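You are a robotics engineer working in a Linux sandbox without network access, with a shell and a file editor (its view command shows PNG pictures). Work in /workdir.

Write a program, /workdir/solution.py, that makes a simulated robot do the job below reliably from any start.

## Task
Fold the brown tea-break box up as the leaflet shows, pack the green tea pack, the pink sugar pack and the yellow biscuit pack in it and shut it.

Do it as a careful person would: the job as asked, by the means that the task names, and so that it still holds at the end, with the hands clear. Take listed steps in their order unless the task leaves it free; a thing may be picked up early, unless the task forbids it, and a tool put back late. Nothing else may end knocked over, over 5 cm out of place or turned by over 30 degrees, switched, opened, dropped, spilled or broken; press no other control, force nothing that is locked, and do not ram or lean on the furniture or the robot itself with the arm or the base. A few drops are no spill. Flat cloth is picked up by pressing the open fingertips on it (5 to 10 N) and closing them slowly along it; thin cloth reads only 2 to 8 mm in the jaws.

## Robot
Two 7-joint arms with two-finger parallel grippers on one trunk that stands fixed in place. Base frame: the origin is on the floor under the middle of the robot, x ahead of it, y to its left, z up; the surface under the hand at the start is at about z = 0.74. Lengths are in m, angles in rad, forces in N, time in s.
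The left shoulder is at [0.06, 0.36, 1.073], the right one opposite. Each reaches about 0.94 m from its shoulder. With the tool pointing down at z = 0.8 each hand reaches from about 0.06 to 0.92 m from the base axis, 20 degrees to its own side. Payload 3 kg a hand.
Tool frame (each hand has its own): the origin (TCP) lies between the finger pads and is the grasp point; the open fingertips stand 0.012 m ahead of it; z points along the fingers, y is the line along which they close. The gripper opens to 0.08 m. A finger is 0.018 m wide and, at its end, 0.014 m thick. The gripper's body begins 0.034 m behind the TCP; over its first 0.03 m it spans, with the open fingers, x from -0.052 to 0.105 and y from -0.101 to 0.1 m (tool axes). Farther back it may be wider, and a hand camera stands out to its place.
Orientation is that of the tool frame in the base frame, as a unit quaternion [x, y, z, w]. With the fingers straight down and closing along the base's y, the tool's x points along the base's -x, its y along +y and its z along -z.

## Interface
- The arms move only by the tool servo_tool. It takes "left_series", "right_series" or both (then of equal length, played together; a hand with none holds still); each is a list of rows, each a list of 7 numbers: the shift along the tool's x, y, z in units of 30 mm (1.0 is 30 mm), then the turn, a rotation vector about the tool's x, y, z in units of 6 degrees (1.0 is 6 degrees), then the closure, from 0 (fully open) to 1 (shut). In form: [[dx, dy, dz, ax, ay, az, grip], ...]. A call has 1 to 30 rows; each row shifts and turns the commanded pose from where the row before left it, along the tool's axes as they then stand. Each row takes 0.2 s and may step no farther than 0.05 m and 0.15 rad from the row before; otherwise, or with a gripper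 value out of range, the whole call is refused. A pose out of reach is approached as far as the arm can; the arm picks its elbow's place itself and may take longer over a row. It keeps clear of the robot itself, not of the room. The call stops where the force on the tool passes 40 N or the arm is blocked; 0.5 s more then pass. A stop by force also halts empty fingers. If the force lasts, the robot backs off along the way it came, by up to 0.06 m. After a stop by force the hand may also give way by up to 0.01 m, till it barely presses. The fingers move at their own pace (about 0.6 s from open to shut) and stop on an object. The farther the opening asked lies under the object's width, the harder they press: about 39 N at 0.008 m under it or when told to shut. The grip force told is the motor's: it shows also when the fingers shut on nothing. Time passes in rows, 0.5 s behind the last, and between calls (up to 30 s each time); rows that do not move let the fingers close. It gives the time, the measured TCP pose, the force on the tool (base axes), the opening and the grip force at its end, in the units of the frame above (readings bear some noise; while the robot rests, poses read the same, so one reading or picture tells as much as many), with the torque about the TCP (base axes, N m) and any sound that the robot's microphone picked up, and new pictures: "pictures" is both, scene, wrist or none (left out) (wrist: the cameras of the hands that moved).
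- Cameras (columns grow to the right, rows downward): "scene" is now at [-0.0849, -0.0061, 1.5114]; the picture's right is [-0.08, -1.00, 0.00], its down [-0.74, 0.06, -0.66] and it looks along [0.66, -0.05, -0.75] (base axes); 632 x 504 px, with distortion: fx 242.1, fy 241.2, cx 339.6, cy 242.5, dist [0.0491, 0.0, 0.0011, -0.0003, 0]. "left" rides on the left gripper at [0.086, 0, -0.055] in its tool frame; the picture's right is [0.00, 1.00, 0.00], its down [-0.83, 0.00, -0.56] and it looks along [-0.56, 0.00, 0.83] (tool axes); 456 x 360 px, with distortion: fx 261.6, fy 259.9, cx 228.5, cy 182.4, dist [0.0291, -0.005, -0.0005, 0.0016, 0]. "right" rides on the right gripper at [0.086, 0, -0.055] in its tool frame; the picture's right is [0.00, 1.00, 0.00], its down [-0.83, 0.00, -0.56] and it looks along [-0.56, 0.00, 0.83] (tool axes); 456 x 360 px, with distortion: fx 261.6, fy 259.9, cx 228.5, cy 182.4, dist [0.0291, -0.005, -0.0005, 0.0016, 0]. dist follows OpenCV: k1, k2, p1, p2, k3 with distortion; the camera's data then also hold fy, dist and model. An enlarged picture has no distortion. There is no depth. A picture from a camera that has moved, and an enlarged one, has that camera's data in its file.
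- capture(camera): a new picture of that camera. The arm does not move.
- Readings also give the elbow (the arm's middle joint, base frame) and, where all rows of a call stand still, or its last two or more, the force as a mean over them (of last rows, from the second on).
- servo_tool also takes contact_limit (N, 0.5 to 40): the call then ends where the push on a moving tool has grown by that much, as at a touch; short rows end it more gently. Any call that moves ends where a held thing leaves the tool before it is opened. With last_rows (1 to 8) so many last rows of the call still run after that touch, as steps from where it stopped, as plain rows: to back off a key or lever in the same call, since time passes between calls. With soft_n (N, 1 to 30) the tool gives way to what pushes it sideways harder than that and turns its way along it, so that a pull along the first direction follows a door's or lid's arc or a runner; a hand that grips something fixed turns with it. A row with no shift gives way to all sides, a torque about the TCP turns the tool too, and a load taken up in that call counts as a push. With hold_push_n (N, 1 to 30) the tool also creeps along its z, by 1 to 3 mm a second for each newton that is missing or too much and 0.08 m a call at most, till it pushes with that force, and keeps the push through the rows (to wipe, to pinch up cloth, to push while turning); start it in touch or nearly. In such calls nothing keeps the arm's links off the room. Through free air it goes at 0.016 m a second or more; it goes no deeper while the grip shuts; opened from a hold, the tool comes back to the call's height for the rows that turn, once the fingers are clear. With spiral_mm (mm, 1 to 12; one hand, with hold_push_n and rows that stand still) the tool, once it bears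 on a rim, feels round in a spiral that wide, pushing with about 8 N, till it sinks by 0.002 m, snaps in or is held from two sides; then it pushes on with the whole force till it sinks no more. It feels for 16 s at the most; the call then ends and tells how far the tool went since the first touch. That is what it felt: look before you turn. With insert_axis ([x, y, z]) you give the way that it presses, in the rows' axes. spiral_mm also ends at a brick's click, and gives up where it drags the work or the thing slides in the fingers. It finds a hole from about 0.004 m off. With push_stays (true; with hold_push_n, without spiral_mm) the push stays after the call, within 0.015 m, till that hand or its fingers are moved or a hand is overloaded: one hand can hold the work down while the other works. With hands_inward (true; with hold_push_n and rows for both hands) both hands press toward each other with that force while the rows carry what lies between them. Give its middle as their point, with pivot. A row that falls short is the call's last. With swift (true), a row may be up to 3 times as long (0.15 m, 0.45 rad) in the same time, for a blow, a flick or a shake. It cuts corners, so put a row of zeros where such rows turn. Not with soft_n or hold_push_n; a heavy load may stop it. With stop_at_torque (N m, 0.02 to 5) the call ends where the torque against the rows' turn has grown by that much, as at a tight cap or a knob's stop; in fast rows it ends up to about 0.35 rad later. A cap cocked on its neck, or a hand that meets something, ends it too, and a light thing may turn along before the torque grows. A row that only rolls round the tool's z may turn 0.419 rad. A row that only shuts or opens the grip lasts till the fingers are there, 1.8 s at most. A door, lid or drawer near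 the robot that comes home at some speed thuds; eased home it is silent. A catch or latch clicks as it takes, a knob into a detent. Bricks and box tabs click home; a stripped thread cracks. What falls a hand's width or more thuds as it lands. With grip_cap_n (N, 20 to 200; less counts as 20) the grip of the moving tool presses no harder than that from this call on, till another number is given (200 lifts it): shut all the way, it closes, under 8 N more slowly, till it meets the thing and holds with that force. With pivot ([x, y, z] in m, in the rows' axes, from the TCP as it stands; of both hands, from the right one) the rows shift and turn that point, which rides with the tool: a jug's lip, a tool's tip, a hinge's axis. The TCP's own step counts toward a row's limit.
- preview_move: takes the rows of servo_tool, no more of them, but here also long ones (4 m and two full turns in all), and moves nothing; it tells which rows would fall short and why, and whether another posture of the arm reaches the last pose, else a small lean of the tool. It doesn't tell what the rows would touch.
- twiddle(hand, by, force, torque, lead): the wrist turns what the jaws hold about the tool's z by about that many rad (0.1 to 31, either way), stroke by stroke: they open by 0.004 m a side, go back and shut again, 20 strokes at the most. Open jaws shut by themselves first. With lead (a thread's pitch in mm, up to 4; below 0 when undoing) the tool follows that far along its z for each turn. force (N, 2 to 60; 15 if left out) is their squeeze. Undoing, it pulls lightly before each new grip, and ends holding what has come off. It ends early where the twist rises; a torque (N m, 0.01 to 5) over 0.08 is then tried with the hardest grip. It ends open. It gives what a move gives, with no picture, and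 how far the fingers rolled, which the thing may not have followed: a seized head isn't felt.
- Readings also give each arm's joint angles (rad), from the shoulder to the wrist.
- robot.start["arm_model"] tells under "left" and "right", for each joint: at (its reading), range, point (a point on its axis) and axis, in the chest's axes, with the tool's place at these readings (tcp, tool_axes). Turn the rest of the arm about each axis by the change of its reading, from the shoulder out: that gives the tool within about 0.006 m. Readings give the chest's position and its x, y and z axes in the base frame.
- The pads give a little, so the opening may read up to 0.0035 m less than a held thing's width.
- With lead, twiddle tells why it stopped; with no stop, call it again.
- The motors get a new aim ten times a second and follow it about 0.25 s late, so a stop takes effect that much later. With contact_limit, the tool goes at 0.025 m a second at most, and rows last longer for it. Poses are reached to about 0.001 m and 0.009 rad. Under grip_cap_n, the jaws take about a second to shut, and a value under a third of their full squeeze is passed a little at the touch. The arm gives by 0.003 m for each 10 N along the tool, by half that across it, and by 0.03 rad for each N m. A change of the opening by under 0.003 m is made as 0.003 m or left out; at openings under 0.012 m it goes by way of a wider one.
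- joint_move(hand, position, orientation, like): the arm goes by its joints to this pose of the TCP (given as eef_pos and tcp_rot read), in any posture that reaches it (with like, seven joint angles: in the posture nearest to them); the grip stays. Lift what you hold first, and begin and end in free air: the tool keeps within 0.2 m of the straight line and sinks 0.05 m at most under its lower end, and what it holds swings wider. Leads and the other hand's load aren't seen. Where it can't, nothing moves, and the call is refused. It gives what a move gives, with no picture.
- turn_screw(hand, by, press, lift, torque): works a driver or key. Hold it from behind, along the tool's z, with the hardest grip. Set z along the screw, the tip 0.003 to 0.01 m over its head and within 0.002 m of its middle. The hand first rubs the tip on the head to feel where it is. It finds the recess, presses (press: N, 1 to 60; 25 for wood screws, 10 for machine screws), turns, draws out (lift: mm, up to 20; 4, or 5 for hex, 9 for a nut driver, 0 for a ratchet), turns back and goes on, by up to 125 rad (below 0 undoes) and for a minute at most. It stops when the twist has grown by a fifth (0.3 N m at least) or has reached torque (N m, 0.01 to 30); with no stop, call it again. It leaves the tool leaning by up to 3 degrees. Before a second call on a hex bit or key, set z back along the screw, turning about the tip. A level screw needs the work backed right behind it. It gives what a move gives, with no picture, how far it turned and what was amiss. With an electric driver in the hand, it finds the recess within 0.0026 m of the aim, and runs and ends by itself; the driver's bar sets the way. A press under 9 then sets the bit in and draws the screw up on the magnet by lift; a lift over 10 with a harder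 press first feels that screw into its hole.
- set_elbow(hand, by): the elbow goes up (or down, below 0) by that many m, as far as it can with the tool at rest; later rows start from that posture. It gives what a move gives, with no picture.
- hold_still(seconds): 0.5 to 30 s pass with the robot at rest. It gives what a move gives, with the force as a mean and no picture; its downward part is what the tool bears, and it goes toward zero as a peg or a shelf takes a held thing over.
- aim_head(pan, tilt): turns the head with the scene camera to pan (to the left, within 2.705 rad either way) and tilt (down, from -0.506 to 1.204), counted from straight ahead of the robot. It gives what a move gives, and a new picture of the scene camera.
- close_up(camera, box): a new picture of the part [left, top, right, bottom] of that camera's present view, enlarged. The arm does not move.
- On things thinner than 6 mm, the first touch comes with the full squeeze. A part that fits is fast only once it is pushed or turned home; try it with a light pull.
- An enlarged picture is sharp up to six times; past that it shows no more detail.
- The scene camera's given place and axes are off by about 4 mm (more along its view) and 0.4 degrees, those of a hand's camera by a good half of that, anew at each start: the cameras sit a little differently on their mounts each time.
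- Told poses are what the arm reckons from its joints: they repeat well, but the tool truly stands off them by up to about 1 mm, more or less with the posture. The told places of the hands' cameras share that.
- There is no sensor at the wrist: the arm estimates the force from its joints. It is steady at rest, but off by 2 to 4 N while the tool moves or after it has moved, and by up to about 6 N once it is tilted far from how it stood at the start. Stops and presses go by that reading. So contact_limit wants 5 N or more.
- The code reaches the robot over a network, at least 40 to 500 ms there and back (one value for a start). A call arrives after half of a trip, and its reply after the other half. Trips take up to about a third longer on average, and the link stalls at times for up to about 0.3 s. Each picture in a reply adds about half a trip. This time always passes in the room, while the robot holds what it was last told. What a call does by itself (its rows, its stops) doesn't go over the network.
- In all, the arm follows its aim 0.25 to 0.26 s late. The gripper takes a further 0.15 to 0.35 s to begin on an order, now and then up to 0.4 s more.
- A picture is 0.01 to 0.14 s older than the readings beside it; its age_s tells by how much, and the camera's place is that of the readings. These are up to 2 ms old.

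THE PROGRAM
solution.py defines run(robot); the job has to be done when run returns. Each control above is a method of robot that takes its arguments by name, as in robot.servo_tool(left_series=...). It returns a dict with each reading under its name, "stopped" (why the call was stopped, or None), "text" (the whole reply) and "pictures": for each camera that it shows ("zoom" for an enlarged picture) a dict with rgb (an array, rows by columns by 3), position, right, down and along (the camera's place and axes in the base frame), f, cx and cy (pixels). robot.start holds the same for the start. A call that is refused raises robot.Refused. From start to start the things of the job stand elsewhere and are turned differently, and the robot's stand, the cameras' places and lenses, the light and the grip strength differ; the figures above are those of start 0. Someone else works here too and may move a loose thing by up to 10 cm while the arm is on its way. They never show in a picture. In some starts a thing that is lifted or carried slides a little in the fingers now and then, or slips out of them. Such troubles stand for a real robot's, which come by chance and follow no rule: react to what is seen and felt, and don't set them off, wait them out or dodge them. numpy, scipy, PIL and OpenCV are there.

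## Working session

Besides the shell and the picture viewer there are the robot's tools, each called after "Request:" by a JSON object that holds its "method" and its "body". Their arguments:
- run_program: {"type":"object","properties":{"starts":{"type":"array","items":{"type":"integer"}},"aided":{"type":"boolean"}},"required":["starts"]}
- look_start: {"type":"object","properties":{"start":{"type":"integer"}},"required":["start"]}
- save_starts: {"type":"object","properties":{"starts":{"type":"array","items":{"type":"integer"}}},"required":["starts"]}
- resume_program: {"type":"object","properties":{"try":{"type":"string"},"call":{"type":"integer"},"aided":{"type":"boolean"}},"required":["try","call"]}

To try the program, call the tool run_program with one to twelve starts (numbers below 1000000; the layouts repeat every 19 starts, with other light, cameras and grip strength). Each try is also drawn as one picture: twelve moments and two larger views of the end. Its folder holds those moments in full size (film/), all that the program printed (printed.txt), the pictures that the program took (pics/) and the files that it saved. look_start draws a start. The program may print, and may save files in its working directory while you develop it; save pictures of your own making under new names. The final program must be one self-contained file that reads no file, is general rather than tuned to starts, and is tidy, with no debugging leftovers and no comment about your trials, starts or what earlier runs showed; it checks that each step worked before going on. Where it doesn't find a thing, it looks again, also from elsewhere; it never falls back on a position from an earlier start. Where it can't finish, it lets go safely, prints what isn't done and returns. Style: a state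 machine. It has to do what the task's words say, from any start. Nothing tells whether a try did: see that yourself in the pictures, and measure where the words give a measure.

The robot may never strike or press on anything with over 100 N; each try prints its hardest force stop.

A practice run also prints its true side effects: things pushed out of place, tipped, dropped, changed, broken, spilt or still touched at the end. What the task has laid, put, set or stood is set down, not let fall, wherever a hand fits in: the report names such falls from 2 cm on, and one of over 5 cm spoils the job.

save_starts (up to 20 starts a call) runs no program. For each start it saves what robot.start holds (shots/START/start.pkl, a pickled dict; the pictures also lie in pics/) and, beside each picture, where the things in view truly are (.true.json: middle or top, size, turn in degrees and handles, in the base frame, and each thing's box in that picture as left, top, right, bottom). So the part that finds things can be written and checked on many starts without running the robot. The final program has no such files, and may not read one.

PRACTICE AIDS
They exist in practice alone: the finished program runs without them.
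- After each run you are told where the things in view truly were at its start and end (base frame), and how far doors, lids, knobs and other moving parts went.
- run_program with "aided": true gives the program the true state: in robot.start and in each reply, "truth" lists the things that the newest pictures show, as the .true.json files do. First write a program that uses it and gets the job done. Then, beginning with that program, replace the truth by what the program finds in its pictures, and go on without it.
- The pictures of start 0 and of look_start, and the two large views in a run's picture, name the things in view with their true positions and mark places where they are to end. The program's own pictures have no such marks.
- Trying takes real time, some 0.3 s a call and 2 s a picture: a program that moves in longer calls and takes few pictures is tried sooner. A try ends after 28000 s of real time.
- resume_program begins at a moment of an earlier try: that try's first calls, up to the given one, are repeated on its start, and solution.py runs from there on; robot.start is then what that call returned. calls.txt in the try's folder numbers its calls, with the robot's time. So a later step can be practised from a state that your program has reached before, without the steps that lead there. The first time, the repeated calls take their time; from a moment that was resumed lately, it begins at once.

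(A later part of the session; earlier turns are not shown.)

```bash
cd /workdir; cat parts/a_base.py parts/c_arms.py
```

```text
"""Fold a roll-end mailer box, pack three packs in it and shut it.

Lengths are in mm and angles in degrees; they are converted where the robot is called.
The box's own frame has its origin under the middle of the base, X to the right, Y toward the
lid and Z up.  A "side" is -1 for left and +1 for right, both for the box and for the hands.
"""
from collections import Counter, namedtuple
from contextlib import suppress
from enum import Enum
from itertools import product

import cv2
import numpy as np
from scipy.optimize import least_squares
from scipy.spatial.transform import Rotation

HAND = {-1: "left", 1: "right"}
TABLE_HEIGHT = 740.0


class Trouble(Exception):
    """A step did not work."""


# ------------------------------------------------------------------------------------ geometry

def vec(*values):
    return np.array(values, float)


EX, EY, EZ = np.eye(3)


def sin(degrees):
    return np.sin(np.radians(degrees))


def cos(degrees):
    return np.cos(np.radians(degrees))


def heading(x, y):
    return np.degrees(np.arctan2(y, x))


def wrap(degrees, middle=0.0, period=360.0):
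    return (degrees - middle + period / 2) % period + middle - period / 2


def unit(v):
    return np.asarray(v, float) / np.linalg.norm(v)


def turn(axis, degrees):
    x, y, z = axis
    k = np.array([[0, -z, y], [z, 0, -x], [-y, x, 0]])
    return np.eye(3) + sin(degrees) * k + (1 - cos(degrees)) * k @ k


def turn_between(a, b):
    """The rotation vector (rad), in the axes of a, that leads from a to b."""
    return Rotation.from_matrix(a.T @ b).as_rotvec()


def tool_axes(fingers, camera):
    """The tool's axes with the fingers along one direction and the camera toward another."""
    z = unit(fingers)
    x = unit(camera - z * (camera @ z))
    return np.column_stack([x, np.cross(z, x), z])


def leaning(toward, degrees):
    """The fingers' direction when the wrist leans toward a level direction."""
    return -toward * sin(degrees) - EZ * cos(degrees)


class Pose(namedtuple("Pose", "pos rot gap rows", defaults=(1,))):
    """A waypoint: the TCP, the tool's axes, the jaws' opening and the least number of rows."""

    def moved(self, shift):
        return self._replace(pos=self.pos + shift)

    def raised(self, height):
        return self.moved(EZ * height)

    def backed(self, distance):
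        return self.moved(-self.rot[:, 2] * distance)

    def opened(self, gap, rows=4):
        return self._replace(gap=gap, rows=rows)

    def lasting(self, rows):
        return self._replace(rows=rows)

    def pushing(self, force):
        """The waypoint sunk into the work so that the arm's give presses with this force."""
        return self.moved(self.rot @ (vec(0.16, 0.16, 0.3) * (self.rot.T @ force)))


class Place:
    """A frame that lies on the table."""

    def __init__(self, x, y, yaw, z):
        self.origin, self.yaw, self.axes = vec(x, y, z), yaw, turn(EZ, yaw)

    def world(self, points):
        return np.asarray(points, float) @ self.axes.T + self.origin

    def local(self, points):
        return (np.asarray(points, float) - self.origin) @ self.axes

    def way(self, x, y, z=0.0):
        return self.axes @ vec(x, y, z)

    def pose(self, point, fingers, camera, gap, spot=(0, 0, 12)):
        """The waypoint that puts a spot of the tool (by default between its tips) at a point."""
        rot = self.axes @ tool_axes(fingers, camera)
        return Pose(self.world(point) - rot @ vec(*spot), rot, gap)


# ------------------------------------------------------------------------------------ the things

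CARD = 3.0
Panel = namedtuple("Panel", "parent hinge axis outline")
PACKS = {"pink": vec(105, 45, 17), "yellow": vec(90, 50, 18), "green": vec(100, 56, 18)}


def part(side, name):
    return f"{HAND[side]} {name}"


def blank_panels():
    """The blank as it lies flat: each panel with the hinge that joins it to its parent.

    Base and back wall have none: either may rise from the table about the crease between them.
    """
    def across(half):
        return half + [(-x, y) for x, y in reversed(half)]

    def along(half):
        return half + [(x, -y) for x, y in reversed(half)]

    panels = {
        "base": Panel(None, (0, 59), -EX, across([(103.3, -59), (103.3, 59)])),
        "front": Panel("base", (0, -59), -EX, across([(100.5, -121.4), (100.5, -59)])),
        "back": Panel(None, (0, 59), EX, across([(100.5, 59), (100.5, 122)])),
        "lid": Panel("back", (0, 122), EX, across([(92, 122), (92, 236.5)])),
        "tuck": Panel("lid", (0, 236.5), EX,
                      across([(87.5, 236.5), (87.5, 275), (82, 287.5), (70, 294)]))}
    ear = [(100, 61), (151, 61), (154.4, 65), (154.4, 103.5), (131, 117.6), (100, 119.2)]
    flaps = (
        ("outer", "base", 103.3, along([(103.3, 59.8), (166.3, 59.8)])),
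        ("top", "outer", 166.3, along([(166.3, 55.8), (173.1, 55.8)])),
        ("inner", "top", 173.1, along([(173.1, 55.8), (233.8, 52.8), (233.8, 42), (236.3, 41),
                                       (236.3, 20), (233.8, 19)])),
        ("back ear", "back", 100, ear),
        ("front ear", "front", 100, [(x, -y) for x, y in ear]),
        ("wing", "lid", 92, [(92, 124.5), (103.5, 127.5), (115.5, 135), (131, 151), (146, 172.7),
                             (146, 210.5), (92, 229.5)]))
    for side, (name, parent, hinge, outline) in product(HAND, flaps):
        panels[part(side, name)] = Panel(parent if parent in panels else part(side, parent),
                                         (side * hinge, 0), -side * EY,
                                         [(side * x, y) for x, y in outline])
    return panels


PANELS = blank_panels()
FLAT = dict.fromkeys(PANELS, 0.0)


def panel_frames(shape):
    """Where each panel is, for a dict with the box's x, y, z, yaw and its creases' angles."""
    frames, table = {}, (turn(EZ, shape["yaw"]), vec(shape["x"], shape["y"], shape["z"]))
    for name, panel in PANELS.items():
        rot, shift = frames.get(panel.parent, table)
        fold, hinge = turn(panel.axis, shape[name]), vec(*panel.hinge, CARD / 2)
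        frames[name] = (rot @ fold, shift + rot @ (hinge - fold @ hinge))
    return frames


def panel_outlines(shape):
    return [np.column_stack([PANELS[name].outline, np.zeros(len(PANELS[name].outline))]) @ rot.T + shift
            for name, (rot, shift) in panel_frames(shape).items()]


def place_of(shape):
    return Place(shape["x"], shape["y"], shape["yaw"], shape["z"])


def rim_points(name, step=4.0):
    """Points along a panel's outline, the outward normal at each, and whether the card is cut there."""
    corners = np.array(PANELS[name].outline, float)
    points, normals = [], []
    for a, b in zip(corners, np.roll(corners, -1, axis=0)):
        count = max(1, int(np.linalg.norm(b - a) / step))
        normal = unit([b[1] - a[1], a[0] - b[0], 0])
        normal *= np.sign(normal[:2] @ (a - corners.mean(axis=0)))
        points += [(*(a + (b - a) * (i + 0.5) / count), 0) for i in range(count)]
        normals += [normal] * count
    creases = [panel for key, panel in PANELS.items() if name in (key, panel.parent)]
    cut = np.all([abs((vec(*points) - (*p.hinge, 0)) @ np.cross(EZ, p.axis)) > 0.5 for p in creases], axis=0)
    return np.array(points), np.array(normals), cut


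def behind_card(frames, eye, points):
    """Whether a panel is in the line of sight to each of the points."""
    hidden = np.zeros(len(points), bool)
    for name, (rot, shift) in frames.items():
        start, ends = (eye - shift) @ rot - EZ * CARD / 2, (points - shift) @ rot - EZ * CARD / 2
        through = (start[2] * ends[:, 2] < 0) & (abs(ends[:, 2]) > CARD)
        spots = start + (ends[through] - start) * start[2] / (start[2] - ends[through, 2:])
        rim, normals, _ = RIMS[name]
        hidden[through] |= (spots @ normals.T - (rim * normals).sum(axis=1) < 1.5).all(axis=1)
    return hidden


RIMS = {name: rim_points(name) for name in PANELS}


# ------------------------------------------------------------------------------------ moving

DOWN = tool_axes(-EZ, -EX)
ROW_TIME, MOST_ROWS = 0.2, 30
SHOULDER = {side: vec(60, -side * 360) for side in HAND}


def swing_and_roll(side, rot):
    """Tool axes as a lean from upright (a rotation vector) and the camera's turn outward."""
    axis = np.cross(-EZ, rot[:, 2])
    swing = axis / (np.linalg.norm(axis) + 1e-12) * heading(-rot[2, 2], np.linalg.norm(axis))
    camera = Rotation.from_rotvec(-swing, degrees=True).apply(rot[:, 0])
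    return np.append(swing, wrap(heading(-camera[0], -side * camera[1]), middle=60))


def upright(side, pose):
    return pose._replace(rot=turn(EZ, side * swing_and_roll(side, pose.rot)[3]) @ DOWN, rows=1)


def between(side, start, goal, share):
    """A pose part of the way to a goal; the wrist rolls the way that stays within its range."""
    a, b = swing_and_roll(side, start.rot), swing_and_roll(side, goal.rot)
    *swing, roll = a + (b - a) * share
    rot = Rotation.from_rotvec(swing, degrees=True).as_matrix() @ turn(EZ, side * roll) @ DOWN
    return Pose(start.pos + (goal.pos - start.pos) * share, rot, goal.gap)


def fill_in(side, start, waypoints, speed, spin):
    """One pose for each row of a move along the waypoints."""
    poses = []
    for goal in waypoints:
        rots = [between(side, start, goal, share).rot for share in np.linspace(0, 1, 5)]
        angle = 4 * np.degrees(max(np.linalg.norm(turn_between(a, b)) for a, b in zip(rots, rots[1:])))
        seconds = max(np.linalg.norm(goal.pos - start.pos) / speed, angle / spin)
        count = max(goal.rows, int(np.ceil(seconds / ROW_TIME - 1e-6)))
        poses += [between(side, start, goal, (i + 1) / count) for i in range(count)]
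        start = goal
    return poses


def rows_along(start, poses):
    rows = []
    for pose in poses:
        shift = start.rot.T @ (pose.pos - start.pos) / 30
        rotation = np.degrees(turn_between(start.rot, pose.rot)) / 6
        rows.append([*map(float, shift), *map(float, rotation), float(np.clip(1 - pose.gap / 80, 0, 1))])
        start = pose
    return rows


class Stopped(Trouble):
    """A move ended early."""


class Arms:
    """Both arms, with the poses they were last told to hold."""

    def __init__(self, robot):
        self.robot, self.reading, self.sounds = robot, robot.start, []
        self.aim = {side: self.pose(side) for side in HAND}

    def call(self, control, **arguments):
        reply = getattr(self.robot, control)(**arguments)
        if "left_eef_pos" in reply:
            self.reading = reply
        if reply.get("heard"):
            self.sounds.append(str(reply["heard"]))
        return reply

    def read(self, side, name):
        return np.array(self.reading[f"{HAND[side]}_{name}"], float)

    def gap(self, side):
        return float(self.read(side, "finger_gap")) * 1000

    def force(self, side):
        return self.read(side, "wrist_force")

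    def pose(self, side):
        rot = Rotation.from_quat(self.read(side, "tcp_rot")).as_matrix()
        return Pose(self.read(side, "eef_pos") * 1000, rot, self.gap(side))

    def lag(self, side):
        """How far the hand is from its aim: a distance and an angle."""
        pose, aim = self.pose(side), self.aim[side]
        return (np.linalg.norm(pose.pos - aim.pos),
                np.degrees(np.linalg.norm(turn_between(pose.rot, aim.rot))))

    def balls(self, side):
        """Spheres (middle and radius) that cover an arm."""
        pose, roll = self.pose(side), self.read(side, "joint angles")[6]
        wrist, cuff, palm, left, right, camera = pose.pos + vec(
            (88 * np.cos(roll), -side * 88 * np.sin(roll), -207), (0, 0, -207), (0, 0, -100),
            (0, -75, -65), (0, 75, -65), (90, 0, -62)) @ pose.rot.T
        elbow = self.read(side, "elbow") * 1000
        chains = [(vec(*SHOULDER[side], 1073), elbow, 90), (elbow, wrist, 90), (wrist, cuff, 65), (cuff, palm, 55),
                  (left, right, 40), (palm, camera, 25)]
        chains += [(pose.pos + pose.rot[:, 1] * finger * (pose.gap / 2 + 7), end, 18)
                   for finger, end in ((-1, left), (1, right))]
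        return np.vstack([np.linspace((*a, radius), (*b, radius), 5) for a, b, radius in chains])

    def in_posture(self, side, joints):
        return np.abs(self.read(side, "joint angles") - joints).max() < 0.1

    def take_posture(self, side, pose, joints):
        """Go by the joints, through free air, to a pose, in the posture nearest to the given one."""
        stopped = self.call("joint_move", hand=HAND[side], position=list(pose.pos / 1000), like=list(joints),
                            orientation=list(Rotation.from_matrix(pose.rot).as_quat()))["stopped"]
        self.aim[side] = pose._replace(gap=self.aim[side].gap)
        if stopped:
            self.take_pose_as_aim(side)
            raise Stopped(stopped)

    def take_pose_as_aim(self, side):
        self.aim[side] = self.pose(side)._replace(gap=self.aim[side].gap)

    def wait(self, seconds):
        self.call("hold_still", seconds=seconds)

    def queues(self, paths, speed, spin):
        queues = {side: fill_in(side, self.aim[side], path, speed, spin) for side, path in paths.items()}
        length = max(map(len, queues.values()), default=0)
        return {side: queue + queue[-1:] * (length - len(queue)) for side, queue in queues.items()}

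    def series(self, queues):
        return {f"{HAND[side]}_series": rows_along(self.aim[side], queue) for side, queue in queues.items()}

    def move(self, paths, speed=220, spin=40, loose=False, **options):
        """Lead one hand or both along their waypoints (mm/s, degrees/s).

        loose: what lies between the fingers is meant to slide out of them.
        """
        queues = self.queues(paths, speed, spin)
        while left := max(map(len, queues.values()), default=0):
            count = -(-left // -(-left // MOST_ROWS))
            batch = {side: queue[:count] for side, queue in queues.items()}
            stopped = self.call("servo_tool", **self.series(batch), **options)["stopped"]
            self.aim.update({side: poses[-1] for side, poses in batch.items()})
            distance, angle = np.max([self.lag(side) for side in batch], axis=0)
            if stopped or distance > 14 or angle > 7:
                for side, poses in batch.items():
                    self.take_pose_as_aim(side)
                    count = 1 + np.argmin([np.linalg.norm(pose.pos - self.aim[side].pos) for pose in poses])
                if not (loose and "left the tool" in (stopped or "")):
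                    raise Stopped(stopped or f"an arm fell short by {distance:.0f} mm, {angle:.0f} degrees")
            queues = {side: queue[count:] for side, queue in queues.items()}

    def go(self, side, *waypoints, **options):
        self.move({side: waypoints}, **options)

    def arrive(self, paths, **options):
        """A move that ends in free air, made good where an arm did not follow exactly."""
        self.move(paths, **options)
        for side, path in paths.items():
            if np.any(self.lag(side) > vec(2.0, 1.2)):
                self.wait(0.5)
            if np.any(self.lag(side) > vec(2.0, 1.2)):
                self.take_pose_as_aim(side)
                self.go(side, path[-1], speed=50)

    def feel(self, side, pose, force):
        """Go slowly toward a pose; tell whether something was touched on the way."""
        try:
            self.go(side, pose, speed=25, contact_limit=force)
        except Stopped:
            return True
        return False

    def can_follow(self, stages):
        """Whether the arms reach a list of {side: pose} in turn and keep clear of each other."""
        rows, poses = {side: [] for side in stages[0]}, dict(self.aim)
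        for stage in stages:
            halves = 2 if any(abs(swing_and_roll(side, pose.rot) - swing_and_roll(side, poses[side].rot))[3] > 120
                              for side, pose in stage.items()) else 1
            for side in rows:
                goal = stage.get(side, poses[side])
                rows[side] += [between(side, poses[side], goal, (i + 1) / halves) for i in range(halves)]
                poses[side] = goal
        return "fall short" not in self.call("preview_move", **self.series(rows))["text"]


class Eyes:
    """The three cameras, with what is known of how they sit on their mounts."""

    def __init__(self, arms):
        self.arms = arms
        self.mounts = {camera: np.zeros(6) for camera in ("scene", *HAND.values())}
        self.wide = self.view("scene", arms.reading["pictures"]["scene"])

    def view(self, camera, picture):
        balls = np.vstack([self.arms.balls(side) for side in HAND if HAND[side] != camera])
        return View(camera, picture, self.mounts, balls)

    def close_up(self, points):
        """An enlarged view, by the scene camera, of the part of the room that holds the points."""
        pixels = self.wide.project(np.array(points))[0]
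        size = vec(self.wide.width, self.wide.height) - 1
        half = size * min((np.ptp(pixels, axis=0) / size).max(), 1) / 2
        middle = np.clip((pixels.min(axis=0) + pixels.max(axis=0)) / 2, half, size - half)
        box = [int(v) for v in (*(middle - half), *(middle + half))]
        return self.view("scene", self.arms.call("close_up", camera="scene", box=box)["pictures"]["zoom"])

    def around(self, centre, radius):
        return self.close_up([centre + radius * vec(cos(a), sin(a), 0) for a in range(0, 360, 45)])

    def whole_table(self):
        return self.close_up([(x, y, TABLE_HEIGHT) for x in (230, 950) for y in (-600, 480)])

    def from_hand(self, side):
        camera = HAND[side]
        return self.view(camera, self.arms.call("capture", camera=camera)["pictures"][camera])
```

```bash
cd /workdir; cat parts/d_poses.py
```

```text
# ------------------------------------------------------------------------------------ poses at the box

OPEN = 80.0
# Reaching out from these postures, the left elbow swings clear of the right arm, which keeps off the wall.
PARKED_JOINTS = {-1: (-0.45, -0.36, 0.36, 2.69, 0.18, 0.8, -0.23), 1: (-0.2, -0.34, 0.11, 2.69, 0.05, 0.79, -0.14)}
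BASE_DEPTH, FRONT_REACH = 118.0, 180.4  # from the back crease to the front crease and to the front edge

# A grip on the front wall: the hand, the place along X, the camera's side, the lean toward it.
Grip = namedtuple("Grip", "side x camera lean reach", defaults=(46.5,))
# Two fingertips on the back wall: the place along X, the camera's side along Y, the lean toward Y.
Pin = namedtuple("Pin", "x camera lean")


def parked(side, z):
    return Pose(vec(450, -side * 400, z + 240), DOWN, OPEN)


def aside(box, side, y=-59):
    """Beside the box, with the camera outward."""
    return box.pose((side * 215, y, 115), leaning(side * EX, 15), side * EX, OPEN)


def abreast(box, side):
    """Beside the box, with the camera toward the front."""
    return box.pose((side * 230, -40, 115), -EZ, -EY, OPEN)


def peering(box, side):
    """Beside the box, with the camera looking low across its top."""
    return box.pose((side * 215, -20, 135), leaning(side * EX, 35), side * EX, OPEN)


def on_back_wall(box, pin, z):
    return box.pose((pin.x, 97, z), leaning(EY, pin.lean), pin.camera * EY, OPEN, (9 * pin.camera, 0, 12))


def on_flap(box, side, z):
    return box.pose((side * 205, 0, z), leaning(side * EX, 15), side * EX, OPEN, (9, 0, 12))


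def on_rim(box, side, z, x=56, y=-60):
    return box.pose((side * x, y, z), leaning(-EY, 10), -EY, 60)


def at_front_edge(box, grip, angle, bite, lean, gap=OPEN, depth=0):
    """The front pad against the blank's front edge, with the base raised about the back crease."""
    reach = FRONT_REACH - bite
    return box.pose((grip.x, 59 - reach * cos(angle), reach * sin(angle)), leaning(-EY, lean),
                    grip.camera * EX, gap, (0, grip.camera * gap / 2, 12 - depth))


def on_front_wall(box, grip, angle, gap=0, base=0, hand=None):
    """The jaws round the front wall at an angle; base: how far the base is raised."""
    fold, tilt = turn(-EX, angle - 90), turn(-EX, (hand or angle) - 90)
    crease = vec(grip.x, 59 - BASE_DEPTH * cos(base), CARD / 2 + BASE_DEPTH * sin(base))
    camera = grip.camera * EX
    return box.pose(crease + fold @ EZ * grip.reach, tilt @ leaning(camera, grip.lean), tilt @ camera,
                    gap, (0, 0, 0))


def behind_lid(box, side, angle, bite, under=0):
    """The shut fingers against the far edge of a wing, with the lid raised about the back crease."""
    normal, edge = unit([side * 0.34, 0.94, 0]), unit([side * 0.94, -0.34, 0])
    x, reach = np.interp(angle, [40, 70], [106, 120]), np.interp(angle, [40, 50, 90], [164, 162.5, 145])
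    point = vec(side * x, 59 + reach * cos(angle) + 1.5 * sin(angle), max(1 + reach * sin(angle) - under, 2))
    return box.pose(point - bite * normal, leaning(edge, 22), edge, 0, (9, side * 14, 12))


def on_back(box, side, angle, reach, x=80):
    """The shut fingers on the outside of the back wall or lid, folded far over the base.

    The hand tilts with the lid, which keeps the gripper's body above the tuck flap.
    """
    point = (side * x, 59 + reach * cos(angle) + 1.5 * sin(angle), 1.5 + reach * sin(angle) - 1.5 * cos(angle))
    return box.pose(point, turn(EX, angle - 163) @ leaning(side * EX, 16), side * EX, 0, (9, side * 14, 12))


def behind_ear(box, side, y, z=30, x=128):
    return box.pose((side * x, y, z), leaning(side * EX, 30), side * EX, 0, (0, side * 14, 12))


def inner_finger(box, side, point, gap, across, lean=0, swing=0):
    """The jaws across the side wall; the point lies on the inner fingertip, across from its pad."""
    front = turn(EZ, side * swing) @ -EY
    return box.pose(point, leaning(front, lean), front, gap, (0, side * (gap / 2 + across), 12))


# For each ear: its angle, the fingertip's distance from the ear's crease and from the wall's crease,
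# and the hand's lean and swing.  The ears are bent far past square, since they spring back.
EAR_STROKES = {
    "front ear": [(-34, 46, 90, 10, 0), (-34, 46, 34, 10, 0), (-15, 42, 34, 10, 0), (15, 38, 34, 8, 0),
                  (45, 38, 34, 5, 0), (75, 38, 34, 0, 0), (100, 38, 34, 0, 0), (120, 38, 34, 0, 0),
                  (131, 40, 34, 0, 0)],
    "back ear": [(-10, 84, 56, 33, 36), (-10, 78, 38, 33, 36), (-8, 60, 38, 33, 36), (4, 52, 38, 33, 26),
                 (22, 48, 37, 33, 12), (45, 44, 36, 34, 0), (70, 41, 36, 35, 0), (100, 40, 36, 36, 4),
                 (126, 40, 36, 36, 8), (139, 46, 36, 36, 10)]}


def ear_stroke(box, side, ear, wall):
    end = 1 if ear == "back ear" else -1
    up, inward = vec(0, end * cos(wall), sin(wall)), vec(0, -end * sin(wall), cos(wall))
    return [inner_finger(box, side, vec(side * (100 + out * cos(angle)), end * 59, CARD / 2)
                         + up * height + inward * out * sin(angle), OPEN, 7, lean, swing)
            for angle, out, height, lean, swing in EAR_STROKES[ear]]


def at_wing(box, side, x, y, gap, z=136):
    """The hand from the side, closing along Y; the point is the inner corner of the front pad."""
    return box.pose((side * x, y, z), leaning(side * EX, 52), side * EX, gap, (-9, side * gap / 2, 12))


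def on_lid(angle, reach, out=CARD / 2):
    """Y and Z of a point on the outside of the lid, which stands an angle above shut."""
    return vec(59 - reach * cos(angle) + out * sin(angle), 64.5 + reach * sin(angle) + out * cos(angle))


def on_tuck(lid, slant, reach, out=CARD / 2):
    """Y and Z of a point on the outside of the tuck flap, which slants forward from upright."""
    return on_lid(lid, 114.5, 0) + reach * vec(-sin(slant), cos(slant)) + out * vec(cos(slant), sin(slant))


def over_lid(box, side, point, tilt, gap, x, lean=0, spot=(0, 0)):
    """The hand above the lid, closing along Y, with its wrist tilted toward the front.

    spot: what is put at the point, as the front (-1) or back (1) pad and a place along the tool's z.
    """
    return box.pose((side * x, *point), turn(EX, tilt) @ leaning(side * EX, lean), side * EX, gap,
                    (0, -side * spot[0] * gap / 2, spot[1]))


def astride(box, side, front, back):
    """The two fingertips at two points (Y and Z)."""
    span = back - vec(*front)
    return over_lid(box, side, back, heading(*span), min(OPEN, np.linalg.norm(span)), 35, spot=(1, 12))


def pinching_lid(box, side, lid):
    """One fingertip on the lid and one on the tuck flap, which is bent under it."""
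    return astride(box, side, on_tuck(lid, 204 - lid, 42), on_lid(lid, 55))


def pack_grip(side, place, z, gap):
    """The jaws across a pack, with the fingertips z above the table."""
    roll = wrap(side * (place.yaw - 180), middle=30, period=180)
    rot = turn(EZ, side * roll) @ DOWN
    return Pose(place.world((0, 0, z)) + rot @ vec(8, 0, -12), rot, gap)


def drag_places(start, goal, farthest=np.inf, shape=None):
    """Places that lead the box from one to another, turning about the blank's middle.

    A flat shape is drawn back wherever it would reach past x = farthest.
    """
    swing, middle = wrap(goal.yaw - start.yaw), vec(0, 50, 0)
    a, b = start.world(middle), goal.world(middle)
    places = []
    for share in np.linspace(0, 1, 2 + int(max(abs(swing) / 10, np.linalg.norm(b - a) / 40))):
        yaw = start.yaw + swing * share
        x, y, z = a + (b - a) * share - turn(EZ, yaw) @ middle
        if shape and share:
            outlines = panel_outlines(dict(shape, x=x, y=y, yaw=yaw))
            x -= max(np.concatenate(outlines)[:, 0].max() - farthest, 0)
        places.append(Place(x, y, yaw, z))
    return places


def lifting_options(box):
    """Ways to pin the blank with one hand and lift its front edge with the other, likeliest first."""
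    options = []
    for side, x, camera, (pin_camera, lean) in product(HAND, (-45, 45), (-1, 1), ((-1, 32), (1, 16), (1, 4))):
        grip, pin = Grip(side, x, camera, 0), Pin(-20 * np.sign(x), pin_camera, lean)
        lifter, holder = at_front_edge(box, grip, 20, 0, 20).backed(200), on_back_wall(box, pin, 0).backed(200)
        rolls = vec(swing_and_roll(side, lifter.rot)[3], swing_and_roll(-side, holder.rot)[3])
        apart = side * (holder.pos[1] - lifter.pos[1])
        cramped = sum(max(390 - np.linalg.norm(pose.pos[:2] - SHOULDER[hand]), 0)
                      for hand, pose in ((side, lifter), (-side, holder)))
        if np.all(abs(rolls - 60) < 135):
            options.append((apart + 3 * lean - 2 * cramped - 0.4 * abs(rolls - 60).sum(), grip, pin))
    return [option[1:] for option in sorted(options, reverse=True)]


def lifting_stages(box, grip, pin):
    """The poses that decide whether the arms can raise the front wall this way."""
    side, holding = grip.side, on_back_wall(box, pin, 0)
    return [{side: at_front_edge(box, grip, 0, -6, 3).raised(70), -side: holding.raised(70)},
            {side: at_front_edge(box, grip, 0, -6, 3), -side: holding},
            {side: at_front_edge(box, grip, 32, 8, 16)},
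            {side: at_front_edge(box, grip, 12, -15, 20)},
            {side: at_front_edge(box, grip, 9, -11, 20, depth=20)},
            {side: at_front_edge(box, grip, 24, 0, 21, depth=22)},
            {side: at_front_edge(box, grip, 39, 3, 22, depth=25)},
            {side: at_front_edge(box, grip, 39, 6, 22, 0, 25)},
            {-side: holding.raised(70)},
            {-side: parked(-side, box.origin[2])},
            {side: on_front_wall(box, grip, 72, base=30)},
            {side: on_front_wall(box, grip, 88, base=15)},
            {side: on_front_wall(box, grip, 90)},
            {side: on_front_wall(box, grip, 123)},
            {side: on_front_wall(box, grip, 73)}]


def dragging_options(places):
    """Grips for sliding the box along places, each with the number of places that it reaches."""
    options = []
    for side, camera in product(HAND, (-1, 1)):
        grip = Grip(side, side * 45, camera, 0)
        pose = on_front_wall(places[0], grip, 90)
        rolls = swing_and_roll(side, pose.rot)[3] + side * (vec(*(p.yaw for p in places)) - places[0].yaw)
        count = np.argmax(np.append(abs(rolls - 60) > 128, True))
        for part_way in {count, count // 2} - {0, 1}:
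            options.append(((part_way, -side * pose.pos[1] - abs(rolls[0] - 60)), grip, part_way))
    return [option[1:] for option in sorted(options, reverse=True)]


def pack_points(name, place, fingers=0):
    """Points that cover a pack on the table and, if wanted, a strip for the fingers at each side."""
    length, width, _ = PACKS[name]
    points = [(x, y, 0) for x in np.linspace(-length, length, 9) / 2 for y in np.linspace(-width, width, 5) / 2]
    return place.world(points + [(x, y * (width / 2 + fingers), 0) for x in (-20, 0, 20) for y in (-1, 1)])


def parking_spot(name, place, passage, others, surround):
    """The nearest place on the same side of the table where a pack is out of the way, or None."""
    side, spots = 1 if place.origin[1] < 0 else -1, []
    for x, y, yaw in product(range(360, 800, 10), range(190, 460, 10), (0, 90, place.yaw)):
        spot = Place(x, -side * y, yaw, place.origin[2])
        spots.append((np.linalg.norm(spot.origin - place.origin) + abs(wrap(yaw - place.yaw, 0, 180)) / 2, spot))
    for _, spot in sorted(spots, key=lambda entry: entry[0]):
        points = pack_points(name, spot)
        if (passage.clearance(points) > 16 and others.clearance(pack_points(name, spot, 32)) > 30
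                and surround.clearance(np.vstack([points, np.linspace(place.origin, spot.origin, 30)])) > 12):
            return spot
    return None
```

```bash
cd /workdir; sed -n 1,400p parts/e_job.py
```

```text
# ------------------------------------------------------------------------------------ the job

class State(Enum):
    SURVEY = "find the blank and the packs"
    CLEAR_TABLE = "make room for folding"
    FRONT_WALL = "fold the front wall up"
    PLACE_BLANK = "turn the blank square"
    BACK_WALL = "fold the back wall up"
    EARS = "fold the four ears in"
    SIDE_WALLS = "roll the side walls over the ears till they click"
    PACK = "lay the three packs in the box"
    WINGS = "fold the lid's wings and tuck flap"
    SHUT = "shut the lid"
    DONE = "done"


class Moved(Trouble):
    """A thing is no longer where it was seen."""


class Slipped(Trouble):
    """A thing slid in the fingers or out of them."""


MOUNT_SPREAD = {"scene": (4, 4, 6, 0.4, 0.4, 0.4), "left": (2.4,) * 3 + (0.24,) * 3,
                "right": (2.4,) * 3 + (0.24,) * 3}
# How each pack goes in, side by side: X on the way down and at the release, the hand's tilt toward X,
# and the fingertips' height at the pick and at the release.  The second one pushes the first home.
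Slot = namedtuple("Slot", "down_x final_x tilt pick_z final_z")
SLOTS = {"pink": Slot(-42, -49, 12, 6, 17), "yellow": Slot(8, -14, 0, 9, 23), "green": Slot(45.5, 45.5, -7, 9, 28.5)}
CARRY_Z = 38
# A carried pack: the hand, how the pack sat in it at first, and the way back to where it lay.
Load = namedtuple("Load", "side name seat way_back")
WALL_PARTS = {"outer": 90, "top": 81, "inner": 98, "front ear": 90, "back ear": 90}  # of a locked side
LYING = {"base": range(0, 19, 3), "back": range(0, 19, 3), "front": range(0, 90, 8)}


class Job:
    """What is known about the things, and one method for each state, which gives the next state."""

    def __init__(self, robot):
        self.arms = Arms(robot)
        self.eyes = Eyes(self.arms)
        self.shape, self.surround, self.far_limit, self.packs = None, None, None, {}
        self.grip, self.held_at, self.pins, self.load = None, None, set(), None
        self.locked, self.packed = set(), set()

    @property
    def box(self):
        return place_of(self.shape)

    @property
    def table(self):
        return self.shape["z"] if self.shape else TABLE_HEIGHT

    def work_place(self, y=0.0, room=215):
        """A place square to the robot that leaves this much room behind the base's middle."""
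        return Place(min(530, self.far_limit - room), y, -90, self.table)

    def flat_place(self):
        return self.work_place(room=312)

    # ---- looking

    def box_views(self, hands=(), margin=35):
        points = np.concatenate(panel_outlines(self.shape))
        shifts = margin * vec((1, 1, 0), (1, -1, 0), (-1, 1, 0), (-1, -1, 0))
        scene = self.eyes.close_up((points[:, None] + shifts).reshape(-1, 3))
        return [scene] + [self.eyes.from_hand(side) for side in hands]

    def fit(self, views, shape, unsure):
        for crease, angles in unsure.items():
            shape = search_crease(views, shape, crease, angles)
        fast = {part(side, name) for side in self.locked for name in WALL_PARTS}
        fast |= {"front", "back"} if self.locked else set()
        spread = {crease: 5.0 if shape[crease] and crease not in fast or crease in unsure else 1.0 for crease in FLAT}
        return fit_box(views, shape, dict(x=8, y=8, yaw=3, **spread))

    def look(self, hands=(), unsure=None):
        """Measure the box anew.  unsure: for creases that may stand anyhow, the angles to try."""
        for lost in (False, True):
            views = self.box_views(hands, margin=130 if lost else 35)
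            shape = search_box(views[0], self.shape, 120, 40) if lost else self.shape
            fit = self.fit(views, shape, unsure or {})
            found, sought = sum(fit.support.values())
            if found > 0.6 * sought and max(fit.doubt["x"], fit.doubt["y"], 2 * fit.doubt["yaw"]) < 2:
                self.shape = fit.shape
                return views
        raise Trouble("the box is not seen clearly")

    def confirm_box(self, hands):
        """With the hands poised over the box, make sure that it has not been moved meanwhile."""
        before = self.box
        self.look(hands)
        if np.linalg.norm(self.box.origin - before.origin) > 5 or abs(wrap(self.box.yaw - before.yaw)) > 2:
            raise Moved("the box was moved")
        return self.box

    def locate(self, name):
        """Find a pack on the table: where it was, anywhere, and at last with the hands' cameras."""
        def views():
            if name in self.packs:
                yield self.eyes.around(self.packs[name].origin, 180)
            self.park()
            yield self.eyes.whole_table()
            for x, roll in ((420, 0), (600, 0), (600, 120)):
                self.arms.move({side: [Pose(vec(x, -side * 300, self.table + 290),
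                                            turn(EZ, side * roll) @ DOWN, OPEN)] for side in HAND})
                yield from map(self.eyes.from_hand, HAND)

        for view in views():
            if place := find_pack(view, name, self.table):
                self.packs[name] = place
                return place
        raise Trouble(f"the {name} pack is not found")

    # ---- holding and letting go

    def park(self, *sides):
        """Take the hands up and out of the way, outward first so that they pass clear of the box."""
        sides = [side for side in sides or HAND if not self.arms.in_posture(side, PARKED_JOINTS[side])]
        paths, middle = {}, self.shape["y"] if self.shape else 0
        for side in sides:
            aim = self.arms.aim[side]
            x, y, z = aim.pos
            outside = vec(max(x, 420), -side * max(-side * y, 220 - side * middle), max(z, self.table + 140))
            paths[side] = [upright(side, aim)._replace(pos=outside)]
        with suppress(Stopped):
            self.arms.move(paths)
        for side in sides:
            self.arms.take_posture(side, parked(side, self.table), PARKED_JOINTS[side])

    def pin(self, side, pose_at, top, force):
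        """Press with the fingertips on something whose top is at a height."""
        self.pins.add(side)
        self.arms.go(side, pose_at(top + 13))
        self.arms.go(side, pose_at(top + 3.5), speed=40)
        before = self.arms.force(side)[2]
        self.arms.go(side, pose_at(top).pushing(force), speed=12)
        if self.arms.force(side)[2] - before < 0.35 * -force[2]:
            raise Trouble("the fingertips do not bear on the card")

    def unpin(self, side, height=70):
        aim = self.arms.aim[side].lasting(1)
        self.arms.go(side, aim.raised(12), speed=25)
        self.arms.go(side, aim.raised(height))
        self.pins.discard(side)

    def holding(self, angle=None, gap=0):
        return on_front_wall(self.held_at, self.grip, angle or self.shape["front"], gap)

    def take_front(self, grip):
        """Grip the front wall; closing, the jaws draw it upright and the crease slides under them."""
        def hand(gap):
            return on_front_wall(self.box, grip, self.shape["front"] + base, gap, base, hand=90)

        side, base = grip.side, self.shape["base"]
        over = hand(50).backed(50)
        way = [aside(self.box, side, -115), over.moved(self.box.way(0, -56))] if self.locked else [over.raised(60)]
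        self.arms.arrive({side: way + [over]})
        box = self.confirm_box([side])
        self.arms.go(side, hand(50), speed=80)
        self.grip, self.held_at = grip, box
        self.arms.go(side, hand(0).lasting(6))
        x, y, z = box.world((0, box.local(hand(0).pos)[1] + 59, 0))
        self.held_at = Place(x, y, box.yaw, z)
        self.shape.update(x=x, y=y, front=90, base=0, back=base + self.shape["back"])
        self.arms.go(side, self.holding().raised(3), speed=60)
        self.seat()

    def drag(self, places):
        """Slide the box over the table by its front wall, and set it down."""
        side = self.grip.side
        self.arms.go(side, *(on_front_wall(place, self.grip, 90).raised(1) for place in places),
                     speed=90, spin=22)
        self.held_at = place = places[-1]
        self.shape.update(x=place.origin[0], y=place.origin[1], yaw=wrap(place.yaw), front=90)
        self.seat()

    def seat(self):
        """Lower the gripped wall till the base bears on the table; that tells where it is gripped."""
        side = self.grip.side
        touched = self.arms.gap(side) > 1.2 and self.arms.feel(side, self.holding().raised(-16), 6)
        if not touched or self.arms.gap(side) > 7:
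            raise Trouble("the front wall is not between the fingers")
        self.grip = self.grip._replace(reach=self.held_at.local(self.arms.pose(side).pos)[2] - CARD / 2)

    def release_front(self):
        side, box = self.grip.side, self.held_at
        self.arms.go(side, self.holding(), speed=30, loose=True)
        free = self.holding(gap=40).lasting(4)
        over = free.backed(50).lasting(1)
        way = [over.moved(box.way(0, -56)), aside(box, side, -115)] if self.locked else [over.raised(60)]
        self.grip = None
        self.arms.go(side, free, over, *way, loose=True)
        if not self.locked:
            self.shape["front"] = min(self.shape["front"], 72)

    def hold_box(self, side, y, x=68, lean=10):
        """With one hand, bring the box to the work place and hold it down there by its front wall."""
        if self.grip and self.grip.side == side:
            return
        if self.grip:
            self.release_front()
        self.park()
        self.look(unsure={} if self.locked else {"front": range(50, 95, 5)})
        grip, goal = Grip(side, side * x, side, lean), self.work_place(y)
        self.take_front(grip)
        self.drag(drag_places(self.held_at, goal))
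        self.shape["front"] = 90 if self.locked else 80
        self.arms.go(side, self.holding(), self.holding().pushing(-22 * EZ), speed=15)

    def pick(self, name, z):
        """Grip a pack across its width and lift it; gives the hand."""
        place, width = self.locate(name), PACKS[name][1]
        side = 1 if place.origin[1] < 0 else -1
        self.park(side)
        hover = pack_grip(side, place, 65, OPEN)
        self.arms.arrive({side: [hover.raised(175), hover]})
        seen = find_pack(self.eyes.from_hand(side), name, self.table, place.origin, 200)
        if not seen or np.linalg.norm(seen.origin - place.origin) > 12 or abs(wrap(seen.yaw - place.yaw, 0, 180)) > 8:
            raise Moved(f"the {name} pack was moved")
        self.packs[name] = seen
        self.arms.go(side, pack_grip(side, seen, 32, OPEN), speed=120)
        if self.arms.feel(side, pack_grip(side, seen, z, OPEN), 10):
            raise Moved(f"the fingers came down on the {name} pack")
        self.arms.go(side, pack_grip(side, seen, z, 0).lasting(6))
        self.load = Load(side, name, np.zeros(3), [])
        self.load = self.load._replace(seat=self.slip())
        self.carry(pack_grip(side, seen, CARRY_Z, 0), speed=100)
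        return side

    def loaded(self):
        return abs(self.arms.gap(self.load.side) - PACKS[self.load.name][1] + 1.2) < 3.5

    def slip(self):
        """How far the carried pack has slid along the tool's x and z, and how far it has pitched."""
        side, name, seat, _ = self.load
        if not self.loaded():
            raise Slipped(f"the {name} pack is not in the fingers")
        return pack_in_hand(self.eyes.from_hand(side), name, self.arms.pose(side)) - seat

    def carry(self, *waypoints, **options):
        side, name, _, way_back = self.load
        self.arms.arrive({side: waypoints}, loose=True, **options)
        if not self.loaded():
            raise Slipped(f"the {name} pack slipped out of the fingers")
        way_back += waypoints

    def set_down(self):
        """Lower the carried pack till it bears on the table, and let it go."""
        side, arms = self.load.side, self.arms
        aim = arms.aim[side].lasting(1)
        if self.loaded():
            with suppress(Stopped):
                arms.go(side, aim.raised(self.table + 14 - aim.pos[2]), speed=20, contact_limit=6)
        free = arms.aim[side].opened(min(arms.gap(side) + 14, OPEN))
        self.load = None
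        arms.go(side, free, free.backed(70).lasting(1), loose=True)

    def let_go(self):
        """Release whatever the hands hold or press, and take them clear."""
        if self.load:
            if self.loaded():
                self.arms.go(self.load.side, *self.load.way_back[::-1] or [self.arms.aim[self.load.side]], loose=True)
            self.set_down()
        for side in HAND:
            if side not in self.pins and not (self.grip and self.grip.side == side):
                aim = self.arms.aim[side].lasting(1)
                if aim.pos[2] < self.table + 235:
                    free = aim.opened(max(aim.gap, 30))
                    self.arms.go(side, free, free.backed(90).lasting(1), speed=90, loose=True)
                self.park(side)
        for side in list(self.pins):
            self.unpin(side)
        if self.grip:
            self.release_front()
        self.park()

    # ---- the states

    def survey(self):
        """Find the blank, and learn from several views of it how the cameras sit."""
        self.park()
        table = self.eyes.whole_table()
        x, y = brownest_spot(table, TABLE_HEIGHT)
        shape = search_box(table, dict(FLAT, x=x - 50, y=y, z=TABLE_HEIGHT, yaw=-90), 70, 180)
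        shape = fit_box([table], shape, dict(x=20, y=20, yaw=8)).shape
        middle = place_of(shape).world((0, 60, 0))
        views = [self.eyes.around(middle, 270)]
        for ahead, roll in ((-40, 0), (40, 170)):
            self.arms.move({side: [Pose(middle + (ahead, -side * 180, 170), turn(EZ, side * roll) @ DOWN, OPEN)]
                            for side in HAND})
            views += map(self.eyes.from_hand, HAND)
        self.park()
        table = self.eyes.whole_table()
        for free in (dict(z=10), {}):
            for mount in self.eyes.mounts.values():
                mount[:] = 0
            fit = fit_box(views + [table], shape, dict(x=20, y=20, yaw=3, **free), MOUNT_SPREAD,
                          reaches=(20, 14, 8, 4, 2.5, 2.5))
            if abs(fit.shape["z"] - TABLE_HEIGHT) > 7:
                break
        found, sought = sum(fit.support.values())
        if found < 0.88 * sought:
            raise Moved("the views of the blank do not agree")
        self.shape = fit.shape
        self.packs = {name: find_pack(table, name, self.table) or self.locate(name) for name in PACKS}
        things = panel_outlines(self.shape) + [pack_corners(*pack) for pack in self.packs.items()]
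        self.surround = surroundings(table, self.table, things)
        behind = self.surround.taken[:, abs(Room.YS) < 140].any(axis=1) & (Room.XS > middle[0] + 100)
        self.far_limit = Room.XS[behind].min(initial=Room.XS[-1])
        return State.CLEAR_TABLE

    def clear_table(self):
        """Move aside the packs that lie where the blank or the fingers will pass."""
        places = drag_places(self.box, self.flat_place(), self.far_limit - 15, self.shape)
        places += [self.work_place(y, room) for y in (-50, 50) for room in (215, 312)]
        outlines = []
        for index, place in enumerate(places):
            upright = {"back": 90} if index >= len(places) - 4 else {}
            outlines += panel_outlines(dict(self.shape, x=place.origin[0], y=place.origin[1], yaw=place.yaw, **upright))
        outlines.append(self.work_place().world([(x, y, 0) for x in (-270, 270) for y in (-60, 0)]))
        passage = Room(outlines)
        for name, place in self.packs.items():
            if passage.clearance(pack_points(name, place)) > 8:
                continue
            others = Room([pack_corners(*pack) for pack in self.packs.items() if pack[0] != name])
            if spot := parking_spot(name, place, passage, others, self.surround):
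                side = self.pick(name, 6)
                self.carry(pack_grip(side, spot, CARRY_Z, 0), speed=150)
                self.set_down()
                self.packs[name] = spot
                self.arms.go(side, self.arms.aim[side].raised(100))
                self.park(side)
        return State.FRONT_WALL

    def front_wall(self):
        """Raise the base by the front edge, grip the front wall and bring it down upright."""
        self.look(unsure=LYING)
        if self.shape["front"] > 45:
            return State.PLACE_BLANK
        arms, box = self.arms, self.box
        ways = (way for way in lifting_options(box)[:8] if arms.can_follow(lifting_stages(box, *way)))
        grip, pin = next(ways, (None, None))
        if not grip:
            raise Trouble("the arms cannot both reach the blank")
        side = grip.side
        arms.arrive({hand: [pose] for hand, pose in lifting_stages(box, grip, pin)[0].items()})
        box = self.confirm_box(HAND)

        def edge(*arguments, **options):
            return at_front_edge(box, grip, *arguments, **options)

        self.pin(-side, lambda z: on_back_wall(box, pin, z), CARD, box.way(0, -pin.lean / 8, -28))
        creased = self.shape["base"] + self.shape["back"]
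        rest, bite = max(creased, 9), 0.5
        if creased < 6:
            arms.go(side, edge(0, -6, 3).raised(14))
            arms.go(side, edge(0, -6, 3).raised(4), speed=40)
            arms.go(side, edge(0, -6, 3).raised(-0.5), speed=12)
            idle, bite = arms.force(side), 2.2
            for angle in (0, 0, 2, 5, 9, 14, 20, 26, 32):
                arms.go(side, edge(angle, bite, 3 + 0.4 * angle), speed=np.interp(angle, [0, 14], [12, 50]))
                push = (arms.force(side) - idle) @ box.way(0, -cos(angle), sin(angle))
                bite += np.clip((6.5 - push) / 4, -1, 1.5)
            if bite > 8:
                raise Trouble("the front edge slipped off the finger")
            arms.wait(4)
            bite -= 2.5
            arms.go(side, edge(24, bite, 16), edge(17, bite - 3, 18), edge(12, -15, 20), speed=80)
        arms.go(side, edge(rest + 3, -15, 20), edge(rest, -11, 20, depth=20), speed=80)
        arms.go(side, edge(rest, bite, 20, depth=20), speed=30)
        arms.go(side, *(edge(rest + share * (39 - rest), bite, 20 + 2 * share, depth=20 + 5 * share)
                        for share in (0.25, 0.5, 0.75, 1)), speed=50)
        arms.go(side, *(edge(39, bite, 22, gap, 25) for gap in range(72, -1, -8)),
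                edge(39, bite + 3, 22, 0, 25).lasting(3))
        if arms.gap(side) < 1.2:
            raise Trouble("the front wall is not between the fingers")
        self.grip, self.held_at = grip._replace(reach=50), box
        self.unpin(-side)
        self.park(-side)
        arms.go(side, *(on_front_wall(box, self.grip, angle, base=base)
                        for base, angle in ((30, 72), (23, 80), (15, 88), (4, 90))), speed=80)
        self.shape.update(front=90, base=0, back=12)
        self.seat()
        arms.go(side, *map(self.holding, (100, 110, 120)), speed=80, spin=23)
        arms.wait(7)
        arms.go(side, *map(self.holding, (105, 90, 75)), speed=100)
        self.shape["front"] = 75
        self.release_front()
        self.park()
        self.shape.update(front=66, base=12, back=0)
        self.look(unsure=LYING)
        if self.shape["front"] < 45:
            raise Trouble("the front wall does not stay up")
        return State.PLACE_BLANK
```

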